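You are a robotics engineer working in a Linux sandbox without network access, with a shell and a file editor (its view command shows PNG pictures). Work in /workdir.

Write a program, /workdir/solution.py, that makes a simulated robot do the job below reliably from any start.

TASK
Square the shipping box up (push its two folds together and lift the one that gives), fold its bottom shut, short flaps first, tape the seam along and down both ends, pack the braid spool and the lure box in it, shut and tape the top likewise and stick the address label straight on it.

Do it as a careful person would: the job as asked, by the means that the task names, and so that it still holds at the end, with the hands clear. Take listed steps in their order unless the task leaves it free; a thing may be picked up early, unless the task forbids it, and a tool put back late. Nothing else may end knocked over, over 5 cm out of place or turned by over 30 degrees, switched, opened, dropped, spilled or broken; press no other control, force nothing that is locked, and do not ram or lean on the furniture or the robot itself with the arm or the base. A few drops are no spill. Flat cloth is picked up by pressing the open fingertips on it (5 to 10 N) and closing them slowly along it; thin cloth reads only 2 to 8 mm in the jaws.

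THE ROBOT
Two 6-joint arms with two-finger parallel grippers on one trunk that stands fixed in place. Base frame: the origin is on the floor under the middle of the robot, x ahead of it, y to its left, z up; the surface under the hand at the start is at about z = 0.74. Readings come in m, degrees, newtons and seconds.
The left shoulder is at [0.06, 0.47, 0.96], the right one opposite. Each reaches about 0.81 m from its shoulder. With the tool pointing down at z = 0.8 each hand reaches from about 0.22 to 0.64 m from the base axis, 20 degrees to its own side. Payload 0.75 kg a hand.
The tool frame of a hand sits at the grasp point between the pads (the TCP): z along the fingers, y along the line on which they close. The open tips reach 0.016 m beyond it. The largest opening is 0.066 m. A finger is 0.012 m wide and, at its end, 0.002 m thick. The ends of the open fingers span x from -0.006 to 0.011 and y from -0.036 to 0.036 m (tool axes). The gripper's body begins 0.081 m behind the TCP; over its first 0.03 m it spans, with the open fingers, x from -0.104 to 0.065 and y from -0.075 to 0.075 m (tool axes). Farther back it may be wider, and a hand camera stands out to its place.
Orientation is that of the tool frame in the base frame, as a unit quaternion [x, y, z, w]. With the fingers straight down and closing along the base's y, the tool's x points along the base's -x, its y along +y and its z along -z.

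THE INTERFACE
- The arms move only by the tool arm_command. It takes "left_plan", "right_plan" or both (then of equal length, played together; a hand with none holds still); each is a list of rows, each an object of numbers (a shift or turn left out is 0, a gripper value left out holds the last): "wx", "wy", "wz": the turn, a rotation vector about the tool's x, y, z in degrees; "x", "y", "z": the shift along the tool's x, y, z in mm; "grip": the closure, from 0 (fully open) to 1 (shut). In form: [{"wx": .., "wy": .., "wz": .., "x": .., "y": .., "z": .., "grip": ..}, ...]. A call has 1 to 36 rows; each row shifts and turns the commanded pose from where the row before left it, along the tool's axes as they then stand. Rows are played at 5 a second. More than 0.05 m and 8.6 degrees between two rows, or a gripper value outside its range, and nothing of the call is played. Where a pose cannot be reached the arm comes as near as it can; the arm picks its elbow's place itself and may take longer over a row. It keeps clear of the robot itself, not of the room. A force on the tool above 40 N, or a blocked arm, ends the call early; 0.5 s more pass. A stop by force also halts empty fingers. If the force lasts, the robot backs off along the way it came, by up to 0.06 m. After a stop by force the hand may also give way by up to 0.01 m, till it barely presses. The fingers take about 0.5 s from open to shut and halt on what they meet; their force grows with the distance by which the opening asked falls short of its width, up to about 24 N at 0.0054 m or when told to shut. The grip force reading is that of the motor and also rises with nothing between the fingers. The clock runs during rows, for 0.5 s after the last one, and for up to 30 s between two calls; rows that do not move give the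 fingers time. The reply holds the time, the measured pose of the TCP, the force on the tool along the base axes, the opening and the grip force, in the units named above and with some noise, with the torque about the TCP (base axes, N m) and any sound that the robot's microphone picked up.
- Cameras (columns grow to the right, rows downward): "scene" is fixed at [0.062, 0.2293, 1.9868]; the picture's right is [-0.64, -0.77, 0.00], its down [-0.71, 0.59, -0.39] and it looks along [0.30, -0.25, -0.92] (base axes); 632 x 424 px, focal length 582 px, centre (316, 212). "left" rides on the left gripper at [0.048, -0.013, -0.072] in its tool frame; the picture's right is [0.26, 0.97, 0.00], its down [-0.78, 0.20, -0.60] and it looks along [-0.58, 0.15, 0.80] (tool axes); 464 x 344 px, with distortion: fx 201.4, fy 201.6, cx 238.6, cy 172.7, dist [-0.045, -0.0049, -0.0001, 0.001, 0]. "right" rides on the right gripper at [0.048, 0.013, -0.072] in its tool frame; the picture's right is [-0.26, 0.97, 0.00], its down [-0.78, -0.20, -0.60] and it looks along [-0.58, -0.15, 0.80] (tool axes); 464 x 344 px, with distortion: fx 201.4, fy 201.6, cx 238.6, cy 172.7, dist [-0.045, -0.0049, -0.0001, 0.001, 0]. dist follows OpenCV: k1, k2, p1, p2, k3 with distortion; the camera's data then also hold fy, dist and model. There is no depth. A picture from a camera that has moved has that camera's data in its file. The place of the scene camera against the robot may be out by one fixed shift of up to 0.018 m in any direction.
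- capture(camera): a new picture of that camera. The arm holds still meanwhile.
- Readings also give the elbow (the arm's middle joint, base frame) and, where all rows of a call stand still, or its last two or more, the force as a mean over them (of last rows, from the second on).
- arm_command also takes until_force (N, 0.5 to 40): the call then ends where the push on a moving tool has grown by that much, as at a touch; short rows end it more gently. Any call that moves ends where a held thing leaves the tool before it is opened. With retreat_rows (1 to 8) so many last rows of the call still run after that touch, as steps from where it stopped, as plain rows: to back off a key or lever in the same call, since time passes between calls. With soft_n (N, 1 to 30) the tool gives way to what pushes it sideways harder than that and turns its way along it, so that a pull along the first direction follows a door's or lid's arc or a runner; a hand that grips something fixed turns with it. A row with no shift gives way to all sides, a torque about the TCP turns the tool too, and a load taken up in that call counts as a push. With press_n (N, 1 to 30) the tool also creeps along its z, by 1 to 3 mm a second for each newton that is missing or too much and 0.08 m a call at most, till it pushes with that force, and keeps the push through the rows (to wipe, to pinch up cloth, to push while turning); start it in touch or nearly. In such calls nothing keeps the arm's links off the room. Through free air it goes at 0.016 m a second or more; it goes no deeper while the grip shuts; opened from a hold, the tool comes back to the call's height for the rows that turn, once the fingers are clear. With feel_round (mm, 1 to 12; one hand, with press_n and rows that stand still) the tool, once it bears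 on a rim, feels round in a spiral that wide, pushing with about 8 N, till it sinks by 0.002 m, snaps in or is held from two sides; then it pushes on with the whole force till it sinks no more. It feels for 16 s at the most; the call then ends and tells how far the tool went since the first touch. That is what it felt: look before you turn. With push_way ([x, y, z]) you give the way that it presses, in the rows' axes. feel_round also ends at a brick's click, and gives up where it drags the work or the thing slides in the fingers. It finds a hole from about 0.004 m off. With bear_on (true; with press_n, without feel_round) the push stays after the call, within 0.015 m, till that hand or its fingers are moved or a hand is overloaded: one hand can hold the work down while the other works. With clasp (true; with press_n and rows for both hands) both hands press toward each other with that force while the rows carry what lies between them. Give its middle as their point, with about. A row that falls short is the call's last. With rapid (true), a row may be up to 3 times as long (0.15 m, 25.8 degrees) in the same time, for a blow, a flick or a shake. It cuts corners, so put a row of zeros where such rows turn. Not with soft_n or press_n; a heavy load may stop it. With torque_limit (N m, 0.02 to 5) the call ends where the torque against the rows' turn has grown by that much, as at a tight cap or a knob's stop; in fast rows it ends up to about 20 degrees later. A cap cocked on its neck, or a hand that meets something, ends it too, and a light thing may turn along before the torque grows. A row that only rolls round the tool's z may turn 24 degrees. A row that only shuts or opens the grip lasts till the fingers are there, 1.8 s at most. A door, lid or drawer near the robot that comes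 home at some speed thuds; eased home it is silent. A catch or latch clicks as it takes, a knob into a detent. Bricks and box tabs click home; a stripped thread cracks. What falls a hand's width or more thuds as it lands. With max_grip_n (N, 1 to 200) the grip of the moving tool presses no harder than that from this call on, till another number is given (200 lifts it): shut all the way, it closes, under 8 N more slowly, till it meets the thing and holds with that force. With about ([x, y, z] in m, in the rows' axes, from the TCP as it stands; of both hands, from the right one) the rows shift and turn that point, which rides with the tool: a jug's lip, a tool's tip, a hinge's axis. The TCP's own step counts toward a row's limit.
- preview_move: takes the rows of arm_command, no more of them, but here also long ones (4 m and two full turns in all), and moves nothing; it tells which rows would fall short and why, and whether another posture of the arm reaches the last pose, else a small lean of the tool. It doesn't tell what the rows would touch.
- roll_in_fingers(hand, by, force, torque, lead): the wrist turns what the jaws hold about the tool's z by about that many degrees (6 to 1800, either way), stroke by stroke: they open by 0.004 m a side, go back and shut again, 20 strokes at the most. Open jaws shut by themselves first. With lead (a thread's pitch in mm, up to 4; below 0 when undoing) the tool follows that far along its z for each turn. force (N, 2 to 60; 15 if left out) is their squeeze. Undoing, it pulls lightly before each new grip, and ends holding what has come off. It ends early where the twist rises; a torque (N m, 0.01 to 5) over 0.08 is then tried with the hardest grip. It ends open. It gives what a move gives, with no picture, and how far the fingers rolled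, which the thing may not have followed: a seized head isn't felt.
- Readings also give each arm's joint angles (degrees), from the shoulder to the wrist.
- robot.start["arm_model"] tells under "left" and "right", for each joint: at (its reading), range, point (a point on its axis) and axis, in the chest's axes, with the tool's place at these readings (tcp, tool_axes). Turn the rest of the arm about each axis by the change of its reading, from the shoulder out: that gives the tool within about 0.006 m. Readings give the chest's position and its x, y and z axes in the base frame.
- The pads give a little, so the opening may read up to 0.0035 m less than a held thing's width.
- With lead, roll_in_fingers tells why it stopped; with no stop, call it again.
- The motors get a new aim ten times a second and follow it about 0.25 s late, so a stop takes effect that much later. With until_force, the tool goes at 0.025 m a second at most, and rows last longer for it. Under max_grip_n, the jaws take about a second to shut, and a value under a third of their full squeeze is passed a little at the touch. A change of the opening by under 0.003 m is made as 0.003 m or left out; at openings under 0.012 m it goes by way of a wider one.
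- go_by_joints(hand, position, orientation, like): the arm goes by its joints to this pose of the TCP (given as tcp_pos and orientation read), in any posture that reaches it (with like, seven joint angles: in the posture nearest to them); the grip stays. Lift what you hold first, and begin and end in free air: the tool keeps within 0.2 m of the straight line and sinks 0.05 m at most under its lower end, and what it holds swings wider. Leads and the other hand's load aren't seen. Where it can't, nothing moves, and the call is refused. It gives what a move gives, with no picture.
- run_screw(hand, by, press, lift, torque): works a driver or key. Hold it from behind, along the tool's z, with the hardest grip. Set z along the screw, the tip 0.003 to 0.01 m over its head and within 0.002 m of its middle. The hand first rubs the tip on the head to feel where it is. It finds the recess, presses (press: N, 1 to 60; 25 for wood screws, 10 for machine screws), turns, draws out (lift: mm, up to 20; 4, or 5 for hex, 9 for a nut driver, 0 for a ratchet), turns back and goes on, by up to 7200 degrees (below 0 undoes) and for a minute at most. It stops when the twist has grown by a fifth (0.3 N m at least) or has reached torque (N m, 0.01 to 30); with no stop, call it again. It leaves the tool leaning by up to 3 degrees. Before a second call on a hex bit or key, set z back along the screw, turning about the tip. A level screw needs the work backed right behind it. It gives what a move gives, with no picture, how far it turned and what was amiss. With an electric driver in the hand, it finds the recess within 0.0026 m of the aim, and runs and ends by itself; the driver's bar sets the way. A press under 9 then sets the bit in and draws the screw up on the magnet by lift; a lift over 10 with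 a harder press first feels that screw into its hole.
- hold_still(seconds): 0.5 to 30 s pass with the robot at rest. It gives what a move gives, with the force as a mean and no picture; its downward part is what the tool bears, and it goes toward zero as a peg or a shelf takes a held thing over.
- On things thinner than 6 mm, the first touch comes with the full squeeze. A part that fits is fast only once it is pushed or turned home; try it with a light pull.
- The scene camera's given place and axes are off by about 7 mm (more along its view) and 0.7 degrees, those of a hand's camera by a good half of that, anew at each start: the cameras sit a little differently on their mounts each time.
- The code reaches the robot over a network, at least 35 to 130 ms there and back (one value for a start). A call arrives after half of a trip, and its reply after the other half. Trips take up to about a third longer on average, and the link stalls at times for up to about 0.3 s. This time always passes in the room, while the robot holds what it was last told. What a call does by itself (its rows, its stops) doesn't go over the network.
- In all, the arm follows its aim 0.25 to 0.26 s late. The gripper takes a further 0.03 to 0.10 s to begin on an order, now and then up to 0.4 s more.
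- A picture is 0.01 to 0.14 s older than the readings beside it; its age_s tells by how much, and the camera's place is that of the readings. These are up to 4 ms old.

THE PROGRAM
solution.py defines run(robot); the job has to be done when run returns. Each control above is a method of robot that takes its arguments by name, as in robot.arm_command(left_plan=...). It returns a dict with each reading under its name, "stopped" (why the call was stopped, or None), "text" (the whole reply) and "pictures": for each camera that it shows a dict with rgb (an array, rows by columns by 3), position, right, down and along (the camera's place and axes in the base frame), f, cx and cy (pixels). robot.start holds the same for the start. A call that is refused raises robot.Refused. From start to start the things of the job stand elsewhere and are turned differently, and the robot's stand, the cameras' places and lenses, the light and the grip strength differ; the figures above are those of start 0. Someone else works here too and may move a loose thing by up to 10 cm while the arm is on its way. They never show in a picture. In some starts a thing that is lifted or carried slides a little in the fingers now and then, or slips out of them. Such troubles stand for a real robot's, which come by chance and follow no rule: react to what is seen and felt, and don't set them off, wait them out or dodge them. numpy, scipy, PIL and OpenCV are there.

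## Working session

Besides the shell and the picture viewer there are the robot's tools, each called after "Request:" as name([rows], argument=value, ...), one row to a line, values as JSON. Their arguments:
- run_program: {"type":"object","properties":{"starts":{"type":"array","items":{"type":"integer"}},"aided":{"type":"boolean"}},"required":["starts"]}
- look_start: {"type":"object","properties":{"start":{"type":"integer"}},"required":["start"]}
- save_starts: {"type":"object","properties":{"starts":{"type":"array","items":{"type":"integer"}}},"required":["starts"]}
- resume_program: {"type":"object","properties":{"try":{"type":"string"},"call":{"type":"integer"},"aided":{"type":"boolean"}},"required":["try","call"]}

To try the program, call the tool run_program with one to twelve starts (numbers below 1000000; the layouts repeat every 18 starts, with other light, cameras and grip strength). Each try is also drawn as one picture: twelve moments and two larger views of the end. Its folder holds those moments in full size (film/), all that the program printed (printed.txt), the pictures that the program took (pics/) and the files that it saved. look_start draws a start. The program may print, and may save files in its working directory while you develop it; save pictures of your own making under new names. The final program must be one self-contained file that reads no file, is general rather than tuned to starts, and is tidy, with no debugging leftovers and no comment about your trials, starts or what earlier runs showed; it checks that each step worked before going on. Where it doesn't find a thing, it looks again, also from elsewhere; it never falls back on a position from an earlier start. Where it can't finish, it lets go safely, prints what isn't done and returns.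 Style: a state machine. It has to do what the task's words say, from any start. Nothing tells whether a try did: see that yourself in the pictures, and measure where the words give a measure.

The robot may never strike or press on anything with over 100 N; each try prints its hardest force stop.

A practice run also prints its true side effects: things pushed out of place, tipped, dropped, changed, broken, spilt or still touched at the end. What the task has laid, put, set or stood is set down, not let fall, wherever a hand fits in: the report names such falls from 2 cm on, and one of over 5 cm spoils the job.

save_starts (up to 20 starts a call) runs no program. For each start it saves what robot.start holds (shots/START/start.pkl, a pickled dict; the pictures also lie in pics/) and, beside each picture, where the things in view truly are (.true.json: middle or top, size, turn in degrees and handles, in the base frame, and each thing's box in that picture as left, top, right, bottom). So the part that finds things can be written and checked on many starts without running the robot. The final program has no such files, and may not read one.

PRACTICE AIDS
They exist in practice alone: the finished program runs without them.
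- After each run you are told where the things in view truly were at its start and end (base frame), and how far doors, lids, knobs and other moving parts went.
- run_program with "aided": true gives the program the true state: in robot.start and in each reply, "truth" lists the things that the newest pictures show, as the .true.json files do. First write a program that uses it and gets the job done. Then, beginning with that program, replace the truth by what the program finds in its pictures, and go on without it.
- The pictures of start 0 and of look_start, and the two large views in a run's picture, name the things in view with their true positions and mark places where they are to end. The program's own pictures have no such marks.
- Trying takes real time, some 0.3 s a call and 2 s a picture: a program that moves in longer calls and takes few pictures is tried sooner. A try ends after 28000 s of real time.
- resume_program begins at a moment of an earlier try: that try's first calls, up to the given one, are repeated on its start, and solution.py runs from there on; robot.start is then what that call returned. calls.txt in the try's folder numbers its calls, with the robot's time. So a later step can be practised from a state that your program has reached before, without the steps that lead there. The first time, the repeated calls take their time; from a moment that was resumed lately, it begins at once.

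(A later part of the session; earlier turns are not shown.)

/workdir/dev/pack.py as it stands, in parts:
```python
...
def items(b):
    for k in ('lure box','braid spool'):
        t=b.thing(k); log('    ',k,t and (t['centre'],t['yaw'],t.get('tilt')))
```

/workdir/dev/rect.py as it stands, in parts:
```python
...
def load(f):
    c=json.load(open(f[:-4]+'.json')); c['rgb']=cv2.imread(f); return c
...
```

```bash
cd /workdir && python3 - <<'E'
import json,glob
T={}
for f in glob.glob('shots/0/pics/*.true.json'):
    for t in json.load(open(f))['things']: T[t['name']]=t
for n,t in T.items():
    if 'shipping' in n and 'top flap' not in n: print({k:v for k,v in t.items() if k not in('box','handles','tilt')})
E
for d in 009_start7 010_start4 011_start4 012_start0 013_start0 014_start0; do echo "=== $d"; awk '/^def exp/{f=1} f' runs/$d/solution.py | cut -c1-150 | tail -12; done | head -80
```

```text
{'name': 'shipping box', 'centre': [0.4, -0.09, 0.742], 'size': [0.24, 0.101, 0.004], 'yaw': -90.0, 'foot_top_z': [0.74, 0.743]}
{'name': 'shipping box inside', 'top': [0.355, -0.09, 0.828], 'size': [0.228, 0.158], 'yaw': -90.0}
{'name': 'shipping box front bottom flap', 'centre': [0.306, -0.09, 0.742], 'moves': 'turns', 'axis': [0.0, 1.0, 0.0], 'pivot': [0.349, -0.09, 0.742], 'now': 0.0, 'shut_open': [90.0, 0.0]}
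{'name': 'shipping box left bottom flap', 'centre': [0.31, -0.055, 0.749], 'moves': 'turns', 'axis': [0.0, -1.0, 0.03], 'pivot': [0.353, -0.055, 0.749], 'now': 0.0, 'shut_open': [90.0, 0.0]}
{'name': 'shipping box back bottom flap', 'centre': [0.306, -0.26, 0.752], 'moves': 'turns', 'axis': [0.0, -1.0, 0.0], 'pivot': [0.349, -0.26, 0.752], 'now': 0.0, 'shut_open': [90.0, 0.0]}
{'name': 'shipping box left wall', 'centre': [0.4, -0.055, 0.749], 'moves': 'turns', 'axis': [-1.0, 0.0, 0.0], 'pivot': [0.4, -0.14, 0.75], 'now': 2.0, 'shut_open': [90.0, 0.0]}
{'name': 'shipping box back wall', 'centre': [0.4, -0.26, 0.752], 'moves': 'turns', 'axis': [-1.0, 0.0, 0.0], 'pivot': [0.4, -0.38, 0.75], 'now': 178.0, 'shut_open': [90.0, 0.0]}
=== 009_start7
        b.box()
        return b.thing('shipping box left wall')['now']>4
    b.rel(left=(0,0,0),right=(0,0,0.006),n=5,clasp=True,press_n=15)
    if test(): return
    for f in (20,24):
        b.rel(left=(0,0,0),right=(0,0,0),n=8,clasp=True,press_n=f)
        if test(): return
    b.cap('right','left')
    for a in (7,11,15,19):
        b.move(right=about(b,'right',tipR,rot(X,a+7)@DOWN),left=about(b,'left',tipL,rot(X,-10+(a-3))@DOWN),n=8,clasp=True,press_n=22)
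        if test(): return
    b.cap('right','left')
=== 010_start4
    b.move(left=at(V(0.44,-0.02,0.82),RL), right=at(V(0.30,y,0.82),RR),grip={'left':1,'right':1})
    b.move(left=at(V(0.44,-0.02,0.732),RL), right=at(V(0.295,y,0.738),RR),step=0.015)
    b.rel(right=(0.022,0,0),n=5); b.box(); b.cap('right')
    hx,hz=0.399,0.742
    for a in range(10,131,10):
        r=0.081
        b.move(right=at(V(hx-r*cosd(a)-0.004,y,hz+r*sind(a)-0.003),RR),step=0.006); b.box()
        if a in(30,90): b.cap('right')
    b.move(right=at(V(0.36,y,0.86),RR),step=0.01); b.box()
    b.move(right=at(V(0.30,y,0.86),RR),step=0.02); b.box()
    b.call('hold_still',seconds=5); b.box()
    b.cap('right','scene'); b.box()
=== 011_start4
    for k in range(50):
        t={}
        for h,sg in (('left',1),('right',-1)):
            while True:
                if k%2==0: p,R=V(0.38,0.27*sg,1.0)+rng.uniform(-1,1,3)*V(.1,.12,.1),Rot.from_rotvec(rng.uniform(-.6,.6,3)).as_matrix()@DOWN
                else: p,R=b.cmd[h][0]+rng.uniform(-.02,.02,3),Rot.from_rotvec(rng.uniform(-.05,.05,3)).as_matrix()@b.cmd[h][1]
                q=ik(h,p,R)
                if q is not None and margin(q)>12 and q[4]>25 and q[2]>35: break
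            t[h]=(p,R)
        qa={h:ik(h,*b.cmd[h]) for h in t}; qb={h:ik(h,*t[h]) for h in t}
        n=20 if k%2==0 else 3
        b.play({h:[fk(h,qa[h]+(qb[h]-qa[h])*i/n)[:2] for i in range(1,n+1)] for h in t})
=== 012_start0
    b.sync('left',V(0.33,0.13,1.0),DOWN); b.sync('right',V(0.33,-0.2,1.0),DOWN)
    RL=lean(V(-0.5,1,0),15,rot(Z,-60)@DOWN)
    RR=B@lean(-X,10,rot(Z,90)@DOWN)
    b.move(left=at(P(-0.01,0.07,0.04),RL),right=at(P(-0.16,-0.20,0.04),RR),grip={'left':1,'right':1})
    b.move(left=at(P(-0.01,0.07,0.015),RL),right=at(P(-0.16,-0.20,0.012),RR),step=0.01); b.settle('left','right')
    b.move(left=at(P(-0.01,0.07,0.0),RL),right=at(P(-0.155,-0.20,0.005),RR),step=0.003); b.settle('right')
    b.cap('right')
    b.move(right=at(P(-0.128,-0.20,0.005),RR),step=0.003); b.box()
    r=0.078
    for a0,a1 in((0,20),(20,60),(60,100)):
        b.play({'right':[at(P(-0.051-r*cosd(a),-0.20,0.005+r*sind(a)*(1 if a<40 else 1-(a-40)/250)),RR) for a in np.arange(a0+4,a1+1,4)]}); b.box()
    b.cap('scene','right')
=== 013_start0
        if first: log(t); first=False
        m=re.search(r'row[s]? (\d+)',t)
        log(tag,'z',z,'y',y,'first bad x',None if not m else round(xs[max(0,int(m.group(1))-2)],3), 'body' if 'body' in t else t[:100])
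    for yaw in (0,90,180,-90):
        for z in (0.76,0.80,0.85,0.9):
            scan(f'yaw{yaw}',rot(Z,yaw)@DOWN,z)
    for ln in (-20,20,40,60):
        for z in (0.76,0.85,0.92):
            scan(f'lean{ln}',lean(-X,ln,rot(Z,0)@DOWN),z,x0=0.42 if ln>30 else 0.36)
    for z in (0.78,0.85,0.92):
        scan('side',frame_x(Y,-Z),z,y=-0.1)
    for y in (0,-0.1,-0.4,-0.5): scan('y',DOWN,0.76,y=y)
=== 014_start0
    g=hp+G@V(0.025,0,0); g[2]=0.762; R=G@DOWN
    b.move(right=(V(0.36,-0.4,0.95),R)); b.move(right=(g+V(0,0,0.09),R)); b.settle('right'); b.cap('right')
    b.move(right=(g,R),step=0.015); b.settle('right')
    b.move(grip={'right':1},n=3); gun(b); b.cap('right')
    b.rel(right=(0,0,0.2),step=0.02); gun(b); b.wait(2); b.report(['right']); b.cap('right'); gun(b)
    R=rot(Z,60)@DOWN
    b.move(right=(V(0.36,-0.22,0.95),R)); b.cap('right'); gun(b)
    nose=V(0.36,-0.22,0.95)+rot(Z,60)@V(0.17,0,0)
    R=rot(Z,-90)@lean(X,0,DOWN)
    p,R=look_pose('left',nose,rot(Z,-90)@lean(X,25,DOWN),0.2); log(p)
    b.move(left=(p+V(0,0,0.03),R)); b.cap('left'); gun(b)
    b.cap('scene')
```

```bash
cd /workdir && ls runs/009_start7 runs/009_start7/pics | head -30 | tr '\n' ' '; cut -c1-170 runs/009_start7/log.txt | head -44
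```

```text
runs/009_start7: calls.txt data.pkl film.png hist.pkl log.txt printed.txt solution.py #25  l 436 2 817 e 38 4 -12 F -10 29 1 w66 |q -50 58 42 -4 74 -52 r 4 0 3
#25  r 401 -373 757 e 1 4 -3 F -4 -18 -1 w0 |q 14 26 119 4 36 14 r -1 1 -4
    BOX[0.417, -0.076, 0.784] y-94 t8 lw=2
#26  l 448 3 814 e 49 6 -16 F -10 33 2 w66 |q -49 61 36 -3 77 -53 r 4 -1 4
#26  r 399 -371 758 e -1 6 -2 F -6 -25 -2 w0 |q 15 26 119 4 37 16 r -1 2 -4
    BOX[0.425, -0.075, 0.782] y-96 t8 lw=2
#27  l 463 4 810 e 65 7 -20 F -6 34 2 w66 |q -48 67 25 -2 83 -54 r 5 -1 6
#27  r 401 -368 760 e 1 9 0 F -10 -28 1 w0 |q 15 26 118 4 38 18 r -2 2 -5
    BOX[0.436, -0.073, 0.78] y-98 t7 lw=2
#28 cap right
#29 cap left
#30  l 473 7 825 e 75 11 -2 F -4 4 0 w66 |q -48 69 20 -1 86 -54 r 1 -2 7
#30  r 399 -362 759 e -1 17 -1 F -2 -2 0 w0 |q 15 26 118 8 37 12 r -10 3 -3
    !! stopped in row 4 (left hand): the arm was blocked (hand on something outside); the commanded pose is now the measured one ['left hand out of reach, approached as f
    BOX[0.438, -0.063, 0.748] y-98 t2 lw=2
   IK? left [0.473 0.007 0.825] [-48.  69.  20.  -1.  86. -54.] None
   IK? left [0.472 0.007 0.825] [-48.  69.  20.  -1.  86. -54.] None
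   IK? left [0.472 0.007 0.824] [-48.  69.  20.  -1.  86. -54.] None
   IK? left [0.472 0.007 0.824] [-48.  69.  20.  -1.  86. -54.] None
   IK? left [0.471 0.007 0.824] [-48.  69.  20.  -1.  86. -54.] None
   IK? left [0.471 0.007 0.824] [-48.  69.  20.  -1.  86. -54.] None
   IK? left [0.471 0.006 0.823] [-48.  69.  20.  -1.  86. -54.] None
   IK? left [0.47  0.006 0.823] [-48.  69.  20.  -1.  86. -54.] None
#31  l 476 4 846 e 6 -2 22 F -10 11 6 w66 |q -48 69 16 -1 88 -54 r -4 -4 6
#31  r 400 -356 760 e 1 9 2 F -1 0 0 w0 |q 15 26 118 11 37 9 r -12 3 -3
    !! None ['left hand out of reach, approached as far as the arm can: row 1 (row 1: joint 2 at its end (1 is at the shoulder); short by 0.0 m and 0.0 degrees)']
    BOX[0.438, -0.061, 0.742] y-98 t0 lw=2
   IK? left [0.47  0.006 0.823] [-48.  69.  16.  -1.  88. -54.] None
   IK? left [0.47  0.006 0.823] [-48.  69.  16.  -1.  88. -54.] None
   IK? left [0.47  0.006 0.822] [-48.  69.  16.  -1.  88. -54.] None
   IK? left [0.47  0.006 0.822] [-48.  69.  16.  -1.  88. -54.] None
   IK? left [0.47  0.006 0.822] [-48.  69.  16.  -1.  88. -54.] None
   IK? left [0.47  0.006 0.821] [-48.  69.  16.  -1.  88. -54.] None
   IK? left [0.47  0.006 0.821] [-48.  69.  16.  -1.  88. -54.] None
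   IK? left [0.47  0.005 0.821] [-48.  69.  16.  -1.  88. -54.] None
#32  l 476 4 846 e 6 -2 25 F -9 11 6 w66 |q -48 69 16 -1 89 -54 r -8 -4 6
#32  r 402 -353 762 e 3 13 4 F -2 -2 0 w0 |q 15 26 118 11 37 10 r -16 3 -3
    !! None ['left hand out of reach, approached as far as the arm can: row 1 (row 1: joint 2 at its end (1 is at the shoulder); short by 0.0 m and 0.0 degrees)']
    BOX[0.438, -0.058, 0.742] y-97 t0 lw=2
   IK? left [0.47  0.005 0.821] [-48.  69.  16.  -1.  89. -54.] None
   IK? left [0.47  0.005 0.82 ] [-48.  69.  16.  -1.  89. -54.] None
   IK? left [0.47  0.005 0.82 ] [-48.  69.  16.  -1.  89. -54.] None
   IK? left [0.47  0.005 0.82 ] [-48.  69.  16.  -1.  89. -54.] None
   IK? left [0.47  0.005 0.819] [-48.  69.  16.  -1.  89. -54.] Nonels: cannot access 'runs/009_start7/pics': No such file or directory
```

```bash
cd /workdir && wc src/*.py && cat dev/mk.py
```

```text
  429  2255 17573 src/a_core.py
  446  2751 22876 src/b_see.py
  174  1148  7386 src/c_poses.py
  878  4726 43626 src/d_job.py
 1927 10880 91461 total
import sys,glob,pickle
# mk.py [final] [stop=state[:end]] [from=try:start:state[:end[:nth]]] [as=state]
src=''.join(open(f).read() for f in sorted(glob.glob('/workdir/src/[a-z]_*.py')))
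A=dict((a.split('=')+[''])[:2] for a in sys.argv[1:])
if 'final' not in A:
    st=(A.get('stop','')+':0').split(':'); res=None
    if 'from' in A:
        t,s,state,*more=A['from'].split(':'); d=glob.glob(f'/workdir/runs/{int(t):03d}_start{s}')[0]; H=pickle.load(open(d+'/hist.pkl','rb'))
        ns=[n for n,(k,p) in H.items() if k==state and pickle.loads(p)[2]['end']==int((more+[0])[0])]; n=ns[int(more[1]) if len(more)>1 else 0]
        res=(n,H[n][1],A.get('as')); print(d.split('/')[-1],n)
    src+=open('/workdir/dev/wrap.py').read()+f'\nSTOP={(st[0],int(st[1]))!r}\nRESUME={res!r}\n'
    if 'x' in A: src+=open('/workdir/dev/'+A['x']).read()
compile(src,'s','exec'); open('/workdir/solution.py','w').write(src)
```

```bash
cd /workdir && cat src/a_core.py
```

```text
"""Squares a flat shipping box, tapes its bottom, packs it, tapes its top and labels it.

The program first calibrates both arms and all cameras on the flat box. From then on it works in
one true frame, finds things by fitting their outlines in the pictures, and runs a state machine
in which every state checks its result before it names the next one.
"""
import itertools
import math
from collections import namedtuple

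import cv2
import numpy as np
from scipy.spatial.transform import Rotation

# ---------------------------------------------------------------------------------- geometry

X, Y, Z = np.eye(3)
TABLE = 0.74
HANDS = ('left', 'right')


class Trouble(Exception):
    """A step cannot be carried out."""


def V(*values):
    return np.array(values, float)


def unit(v):
    return np.asarray(v, float) / np.linalg.norm(v)


def sind(degrees):
    return math.sin(math.radians(degrees))


def cosd(degrees):
    return math.cos(math.radians(degrees))


def heading(v):
    return math.degrees(math.atan2(v[1], v[0]))


def wrap(degrees, period=360):
    return (degrees + period / 2) % period - period / 2


def turn(vector):
    """The rotation matrix of a rotation vector in degrees."""
    return cv2.Rodrigues(np.radians(np.asarray(vector, float)))[0]


def rot(axis, degrees):
    return turn(unit(axis) * degrees)


def turn_of(R):
    return np.degrees(Rotation.from_matrix(R).as_rotvec())


def frame_y(z, y):
    """Axes with the given z, and y as near to the given one as that allows."""
    z = unit(z)
    y = unit(y - z * (y @ z))
    return np.column_stack([np.cross(y, z), y, z])


def frame_x(z, x):
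    """Axes with the given z, and x as near to the given one as that allows."""
    z = unit(z)
    x = unit(x - z * (x @ z))
    return np.column_stack([x, np.cross(z, x), z])


DOWN = frame_y(-Z, Y)
TIP = V(0, 0, 0.016)


def lean(toward, degrees, R=DOWN):
    """The tool axes R with the wrist leaning toward a level direction."""
    return rot(np.cross(Z, toward), degrees) @ R


def at(point, R, offset=TIP):
    """The tool pose that puts the fingertips (or another point of the tool) on a point."""
    return point - R @ offset, R


def shifted(pose, by):
    return pose[0] + by, pose[1]


def backed(pose, by):
    return shifted(pose, -by * pose[1][:, 2])


def blend(a, b, part):
    return a[0] + (b[0] - a[0]) * part, a[1] @ turn(turn_of(a[1].T @ b[1]) * part)


def steps_between(a, b, shift, angle):
    return max(1, math.ceil(np.linalg.norm(b[0] - a[0]) / shift),
               math.ceil(np.linalg.norm(turn_of(a[1].T @ b[1])) / angle))


def line(a, b, n):
    return [blend(a, b, k / n) for k in range(1, n + 1)]


def chain(start, poses, shift=0.03, angle=6.0):
    path = []
    for pose in poses:
        path += line(start, pose, steps_between(start, pose, shift, angle))
        start = pose
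    return path


# -------------------------------------------------------------------------------- kinematics

SHOULDER = {'left': V(0.06, 0.47, 0.96), 'right': V(0.06, -0.47, 0.96)}
READING_SIGN = {'left': V(-1, 1, 1, -1, 1, -1), 'right': np.ones(6)}
UPPER_ARM, FOREARM, HAND, ELBOW_KINK, REACH = 0.3059, 0.300, 0.1998, 11.31, 0.598
LOW, HIGH = V(-175, -104, 2, -175, -105, -175), V(175, 70, 178, 175, 126, 175)


def fk(hand, q):
    """The TCP, the tool's axes, the elbow and the wrist at the joint angles q."""
    waist = turn(Z * q[0])
    elbow = SHOULDER[hand] + waist @ turn(Y * (q[1] + ELBOW_KINK)) @ Z * UPPER_ARM
    fore = waist @ turn(Y * (q[1] + q[2]))
    wrist = elbow + fore @ Z * FOREARM
    R = fore @ turn(Z * q[3]) @ turn(Y * q[4]) @ turn(Z * q[5])
    return wrist + R @ Z * HAND, R, elbow, wrist


def stretch(hand, pose):
    return np.linalg.norm(pose[0] - HAND * pose[1][:, 2] - SHOULDER[hand])


def within_reach(hand, pose):
    """The pose, drawn level toward the shoulder till the arm reaches it."""
    inward = unit((SHOULDER[hand] - pose[0] + HAND * pose[1][:, 2]) * V(1, 1, 0))
    ways = [shifted(pose, by * inward) for by in np.arange(0, 0.15, 0.005)]
    return next((way for way in ways if stretch(hand, way) < REACH), ways[-1])


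def ik(hand, pose, near=None):
    """The joint angles that come nearest to a pose; of the two wrists, the one like `near`."""
    w = pose[0] - HAND * pose[1][:, 2] - SHOULDER[hand]
    d = np.clip(np.linalg.norm(w), 0.06, UPPER_ARM + FOREARM - 0.001)
    bend = 180 - math.degrees(math.acos((UPPER_ARM ** 2 + FOREARM ** 2 - d * d) / (2 * UPPER_ARM * FOREARM)))
    raised = math.degrees(math.atan2(math.hypot(w[0], w[1]), w[2])
                          - math.acos((UPPER_ARM ** 2 + d * d - FOREARM ** 2) / (2 * UPPER_ARM * d)))
    M = (turn(Z * heading(w)) @ turn(Y * (raised + bend))).T @ pose[1]
    roll, pitch = heading(M[:, 2]), math.degrees(math.acos(np.clip(M[2, 2], -1, 1)))
    twist = heading((-M[2, 0], M[2, 1]))
    arm = [heading(w), raised - ELBOW_KINK, bend + ELBOW_KINK]
    both = V(*arm, roll, pitch, twist), V(*arm, wrap(roll + 180), -pitch, wrap(twist + 180))
    return both[0] if near is None else min(both, key=lambda q: np.abs(q - near).sum())


def margin(hand, pose):
    """Roughly how many degrees are left to the nearest limit of the arm at this pose."""
    q = ik(hand, pose)
    return min(np.min(q - LOW), np.min(HIGH - q), (REACH - stretch(hand, pose)) * 300)


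def jacobian(hand, q):
    p, R, elbow, wrist = fk(hand, q)
    waist = turn(Z * q[0])
    fore = waist @ turn(Y * (q[1] + q[2]))
    axes = np.array([Z, waist @ Y, waist @ Y, fore @ Z, fore @ turn(Z * q[3]) @ Y, R @ Z])
    points = np.array([SHOULDER[hand], SHOULDER[hand], elbow, wrist, wrist, wrist])
    return np.vstack([np.cross(axes, p - points).T, axes.T])


def slab(x0, x1, y0, y1, z0, z1):
    """A block as its middle, axes and half sizes."""
    return V(x0 + x1, y0 + y1, z0 + z1) / 2, np.eye(3), V(x1 - x0, y1 - y0, z1 - z0) / 2


def rod(a, b, radius):
    along = unit(b - a)
    return (a + b) / 2, frame_y(along, X if abs(along[0]) < 0.9 else Y), V(radius, radius, np.linalg.norm(b - a) / 2)


def blocks(slabs, p=np.zeros(3), R=np.eye(3)):
    """Blocks given in the frame (p, R), as three arrays in the outer frame."""
    middles, axes, halves = (np.array(column) for column in zip(*slabs))
    return p + middles @ R.T, R @ axes, halves


def joined(*groups):
    return tuple(np.concatenate(column) for column in zip(*groups))


def finger_slabs(opening):
    slabs = [slab(-0.03, 0.03, -0.08, 0.08, -0.11, -0.078)]
    for side, (z0, z1, thick, wide) in itertools.product((1, -1), (
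            (-0.01, 0.019, 0.009, 0.012), (-0.035, -0.01, 0.018, 0.02), (-0.08, -0.035, 0.04, 0.027))):
        slabs.append(slab(-wide, wide, *sorted((side * (opening / 2 - 0.003), side * (opening / 2 + thick))), z0, z1))
    return slabs


BODY_SLABS = [slab(0.03, 0.075, -0.035, 0.035, -0.11, -0.065), slab(-0.115, -0.03, -0.035, 0.035, -0.155, -0.1),
              slab(-0.045, 0.045, -0.045, 0.045, -0.23, -0.11)]
HAND_POINTS = np.array([(x, side * y, z) for side in (1, -1) for x, y, z in (
    (0, 0.036, 0.016), (0, 0.046, -0.012), (0, 0.066, -0.05), (0, 0.075, -0.09), (0.065, 0.025, -0.065),
    (0.065, 0.025, -0.11), (-0.11, 0.025, -0.105), (-0.11, 0.025, -0.15), (0, 0.04, -0.2))])


def hand_points(pose):
    return pose[0] + HAND_POINTS @ pose[1].T


def clearance(pose, solids):
    """How far the open hand stays from some blocks."""
    middles, axes, halves = solids
    return (np.abs((hand_points(pose) - middles[:, None]) @ axes) - halves[:, None]).max(2).min()


# ------------------------------------------------------------------------------------ motion

STIFFNESS = V(43, 265, 227, 78, 37, 10.4)       # N m per radian of each joint
FRICTION_LAG = V(0.3, 0.55, 0.5, 0.3, 0.15, 0.3)  # degrees by which each joint trails its aim
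MOST_LOAD = V(7, 0.5, 0.5, 7, 3, 0)
WRENCH_STEP = V(1, 1, 2, 0.25, 0.25, 0.25)


class Arm:
    """Turns the true poses that are wanted of one arm into the poses to command.

    The command leads the wanted pose by the arm's calibration, its sag, its friction, and the
    give of its soft joints under the force that the hand is to exert.
    """

    def __init__(self, hand):
        self.hand = hand
        self.zero, self.base = np.zeros(6), np.zeros(3)
        self.way, self.bias, self.load, self.load_goal, self.wrench, self.wrench_goal = np.zeros((6, 6))
        self.q = self.want = self.command = None

    def unload(self):
        self.bias, self.load, self.load_goal, self.wrench, self.wrench_goal = np.zeros((5, 6))

    def true_pose(self, q):
        p, R = fk(self.hand, q)[:2]
        return p + self.base, R

    def joints(self, pose, near=None):
        return ik(self.hand, shifted(pose, -self.base), near)

    def sag(self, q):
        p, _, elbow, wrist = fk(self.hand, q)
        out = turn(Z * q[0]) @ X
        upper, fore, tool = (elbow - SHOULDER[self.hand]) @ out, (wrist - elbow) @ out, (p - wrist) @ out
        return V(0, 0.4 - 3.2 * upper - 3.0 * fore - 1.3 * tool, -0.55, 0, -0.17 - 2.3 * tool, 0)

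    def aim(self, pose):
        q = self.joints(pose, self.q)
        self.way = np.clip(self.way + (q - self.q) / 0.3, -1, 1)
        self.load = self.load + np.clip(self.load_goal - self.load, -0.7, 0.7)
        self.wrench = self.wrench + np.clip(self.wrench_goal - self.wrench, -WRENCH_STEP, WRENCH_STEP)
        give = np.degrees(jacobian(self.hand, q).T @ self.wrench / STIFFNESS)
        motor = q - self.zero + give + self.sag(q) + FRICTION_LAG * self.way + self.bias + self.load
        motor = np.clip(motor, np.maximum(LOW + 1.5, V(-180, -180, ELBOW_KINK + 9, -180, -180, -180)), HIGH - 1.5)
        self.q, self.want, self.command = q, pose, fk(self.hand, motor)[:2]
        return self.command


class Blocked(Trouble):
    """A move was cut short."""


class Body:
    """The two arms, moved along paths of true poses."""

    def __init__(self, robot):
        self.robot, self.last, self.rips = robot, robot.start, 0
        self.arms = {hand: Arm(hand) for hand in HANDS}
        for hand, arm in self.arms.items():
            arm.q, arm.want = self.joints(hand), self.pose(hand)
            arm.command = arm.want

    def call(self, name, **arguments):
        reply = getattr(self.robot, name)(**arguments)
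        if 'left_tcp_pos' in reply:
            self.last = reply
        self.rips += sum(row.count(' rip') for row in reply['text'].split('\n') if row.startswith('heard'))
        return reply

    def read_pose(self, hand):
        return np.array(self.last[hand + '_tcp_pos']), Rotation.from_quat(self.last[hand + '_orientation']).as_matrix()

    def read_joints(self, hand):
        rough = np.delete(self.last[hand + '_joint angles'], 2) * READING_SIGN[hand]
        q = ik(hand, self.read_pose(hand), rough)
        return q if abs(q[4]) > 5 else rough

    def joints(self, hand):
        return self.read_joints(hand) + self.arms[hand].zero

    def pose(self, hand):
        return self.arms[hand].true_pose(self.joints(hand))

    def want(self, hand):
        return self.arms[hand].want

    def lag(self, hand):
        """Where the hand is, from where it is wanted."""
        return self.pose(hand)[0] - self.want(hand)[0]

    def opening(self, hand):
        return self.last[hand + '_gripper_width']

    def outline(self, seen_by):
        """Blocks round all of the robot that can hide things from a camera."""
        groups = []
        for hand in HANDS:
            _, _, elbow, wrist = fk(hand, self.joints(hand))
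            own = hand == seen_by
            groups.append(blocks(finger_slabs(self.opening(hand)) + BODY_SLABS * (not own), *self.pose(hand)))
            groups.append(blocks([rod(SHOULDER[hand], elbow, 0.045), rod(elbow, wrist, 0.04)]))
        return joined(*groups)

    def reset(self, hand, pose=None):
        """Goes through free air to a pose by the joints, which also renews the commanded pose."""
        arm = self.arms[hand]
        pose = pose or self.pose(hand)
        arm.unload()
        arm.q = arm.joints(pose)
        p, R = arm.aim(pose)
        self.call('go_by_joints', hand=hand, position=p.tolist(), orientation=Rotation.from_matrix(R).as_quat().tolist(),
                  like=np.insert(arm.q * READING_SIGN[hand], 2, 0).tolist())

    def play(self, grip=None, max_grip_n=None, **paths):
        """Plays a path for one or both hands; `grip` gives a hand one closure, or one for each pose."""
        n = max(map(len, paths.values()))
        rows = {hand: [] for hand in paths}
        for i in range(n):
            legs = {hand: (self.want(hand), path[min(i, len(path) - 1)]) for hand, path in paths.items()}
            parts = max(steps_between(*leg, 0.034, 6.2) for leg in legs.values())
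            for part in range(1, parts + 1):
                aims = {hand: (self.arms[hand].command, self.arms[hand].aim(blend(*leg, part / parts)))
                        for hand, leg in legs.items()}
                count = max(steps_between(*pair, 0.048, 8.4) for pair in aims.values())
                for hand, pair in aims.items():
                    poses = [pair[0]] + line(*pair, count)
                    for (p0, R0), (p1, R1) in zip(poses, poses[1:]):
                        values = np.r_[R0.T @ (p1 - p0) * 1000, turn_of(R0.T @ R1)].tolist()
                        row = dict(zip(('x', 'y', 'z', 'wx', 'wy', 'wz'), values))
                        if grip and hand in grip:
                            row['grip'] = float(np.broadcast_to(grip[hand], n)[i])
                        rows[hand].append(row)
        extra = {'max_grip_n': max_grip_n} if max_grip_n else {}
        for first in range(0, max(map(len, rows.values())), 36):
            reply = self.call('arm_command', **{hand + '_plan': plan[first:first + 36] for hand, plan in rows.items()}, **extra)
            if reply['stopped'] or 'out of reach' in reply['text']:
                for hand in paths:
                    arm = self.arms[hand]
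                    arm.q, arm.want, arm.command = self.joints(hand), self.pose(hand), self.read_pose(hand)
                    arm.unload()
                raise Blocked(reply['stopped'] or 'a pose was out of reach')

    def move(self, step=0.03, rows=1, grip=None, max_grip_n=None, **goals):
        """Takes one or both hands straight to their goals."""
        for hand in grip or {}:
            goals.setdefault(hand, self.want(hand))
        n = max(rows, *(steps_between(self.want(hand), goal, step, 6.0) for hand, goal in goals.items()))
        self.play(grip, max_grip_n, **{hand: line(self.want(hand), goal, n) for hand, goal in goals.items()})

    def shift(self, step=0.03, **shifts):
        self.move(step, **{hand: shifted(self.want(hand), by) for hand, by in shifts.items()})

    def grip(self, force=None, **closures):
        self.move(rows=6 if force else 4, grip=closures, max_grip_n=force)

    def joint_path(self, hand, goal, floor):
        """A path that is straight in the joints, raised where the hand would sink below the floor."""
        arm = self.arms[hand]
        q0, q1 = arm.q, arm.joints(goal)
        n = math.ceil(np.linalg.norm(q1 - q0) / 6) + 1
        path = [arm.true_pose(q0 + (q1 - q0) * k / n) for k in range(n + 1)]
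        points = np.array([hand_points(pose) for pose in path])
        lowest = points[..., 2].min(1)
        ramps = [lowest[end] + 2 * np.linalg.norm((points - points[end])[..., :2], axis=2).max(1) for end in (0, -1)]
        floors = np.minimum(floor, np.minimum(*ramps))
        return [shifted(pose, Z * lift) for pose, lift in zip(path, np.maximum(floors - lowest, 0))][1:]

    def swing(self, floor=1.0, grip=None, **goals):
        """Takes one or both hands through free air to their goals, whatever turn that needs."""
        self.play(grip, **{hand: self.joint_path(hand, goal, floor) for hand, goal in goals.items()})

    def settle(self, *hands, within=0.0015):
        """Takes out what is left between the wanted and the measured poses, in free air."""
        for _ in range(2):
            off = [hand for hand in hands if np.linalg.norm(self.lag(hand)) > within]
            for hand in off:
                arm = self.arms[hand]
                error = np.clip(arm.q - self.joints(hand), -1.0, 1.0)
                error *= np.abs(error) > 0.08
                arm.way = np.where(error != 0, np.sign(error), arm.way)
                arm.bias = np.clip(arm.bias + 0.5 * error, -1.0, 1.0)
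            if off:
                self.play(**{hand: [self.want(hand)] * 2 for hand in off})

    def track(self, every=3, **paths):
        """Plays paths against a side load, which it learns on the way from the joints' give."""
        for first in range(0, max(map(len, paths.values())), every):
            self.play(**{hand: path[first:first + every] or path[-1:] for hand, path in paths.items()})
            for hand in paths:
                arm = self.arms[hand]
                arm.load_goal = np.clip(arm.load + 0.9 * (arm.q - self.joints(hand)), -MOST_LOAD, MOST_LOAD)

    def exert(self, hand, *forces):
        """From the next move on the hand exerts these forces, each given with its offset from the TCP."""
        self.arms[hand].wrench_goal = sum((np.r_[f, np.cross(offset, f)] for f, offset in forces), np.zeros(6))

    def press(self, hand, force):
        self.exert(hand, (force, np.zeros(3)))

    def relax(self, *hands):
        for hand in hands:
            self.arms[hand].load_goal, self.arms[hand].wrench_goal = np.zeros((2, 6))

    def wait(self, seconds):
        self.call('hold_still', seconds=seconds)
```

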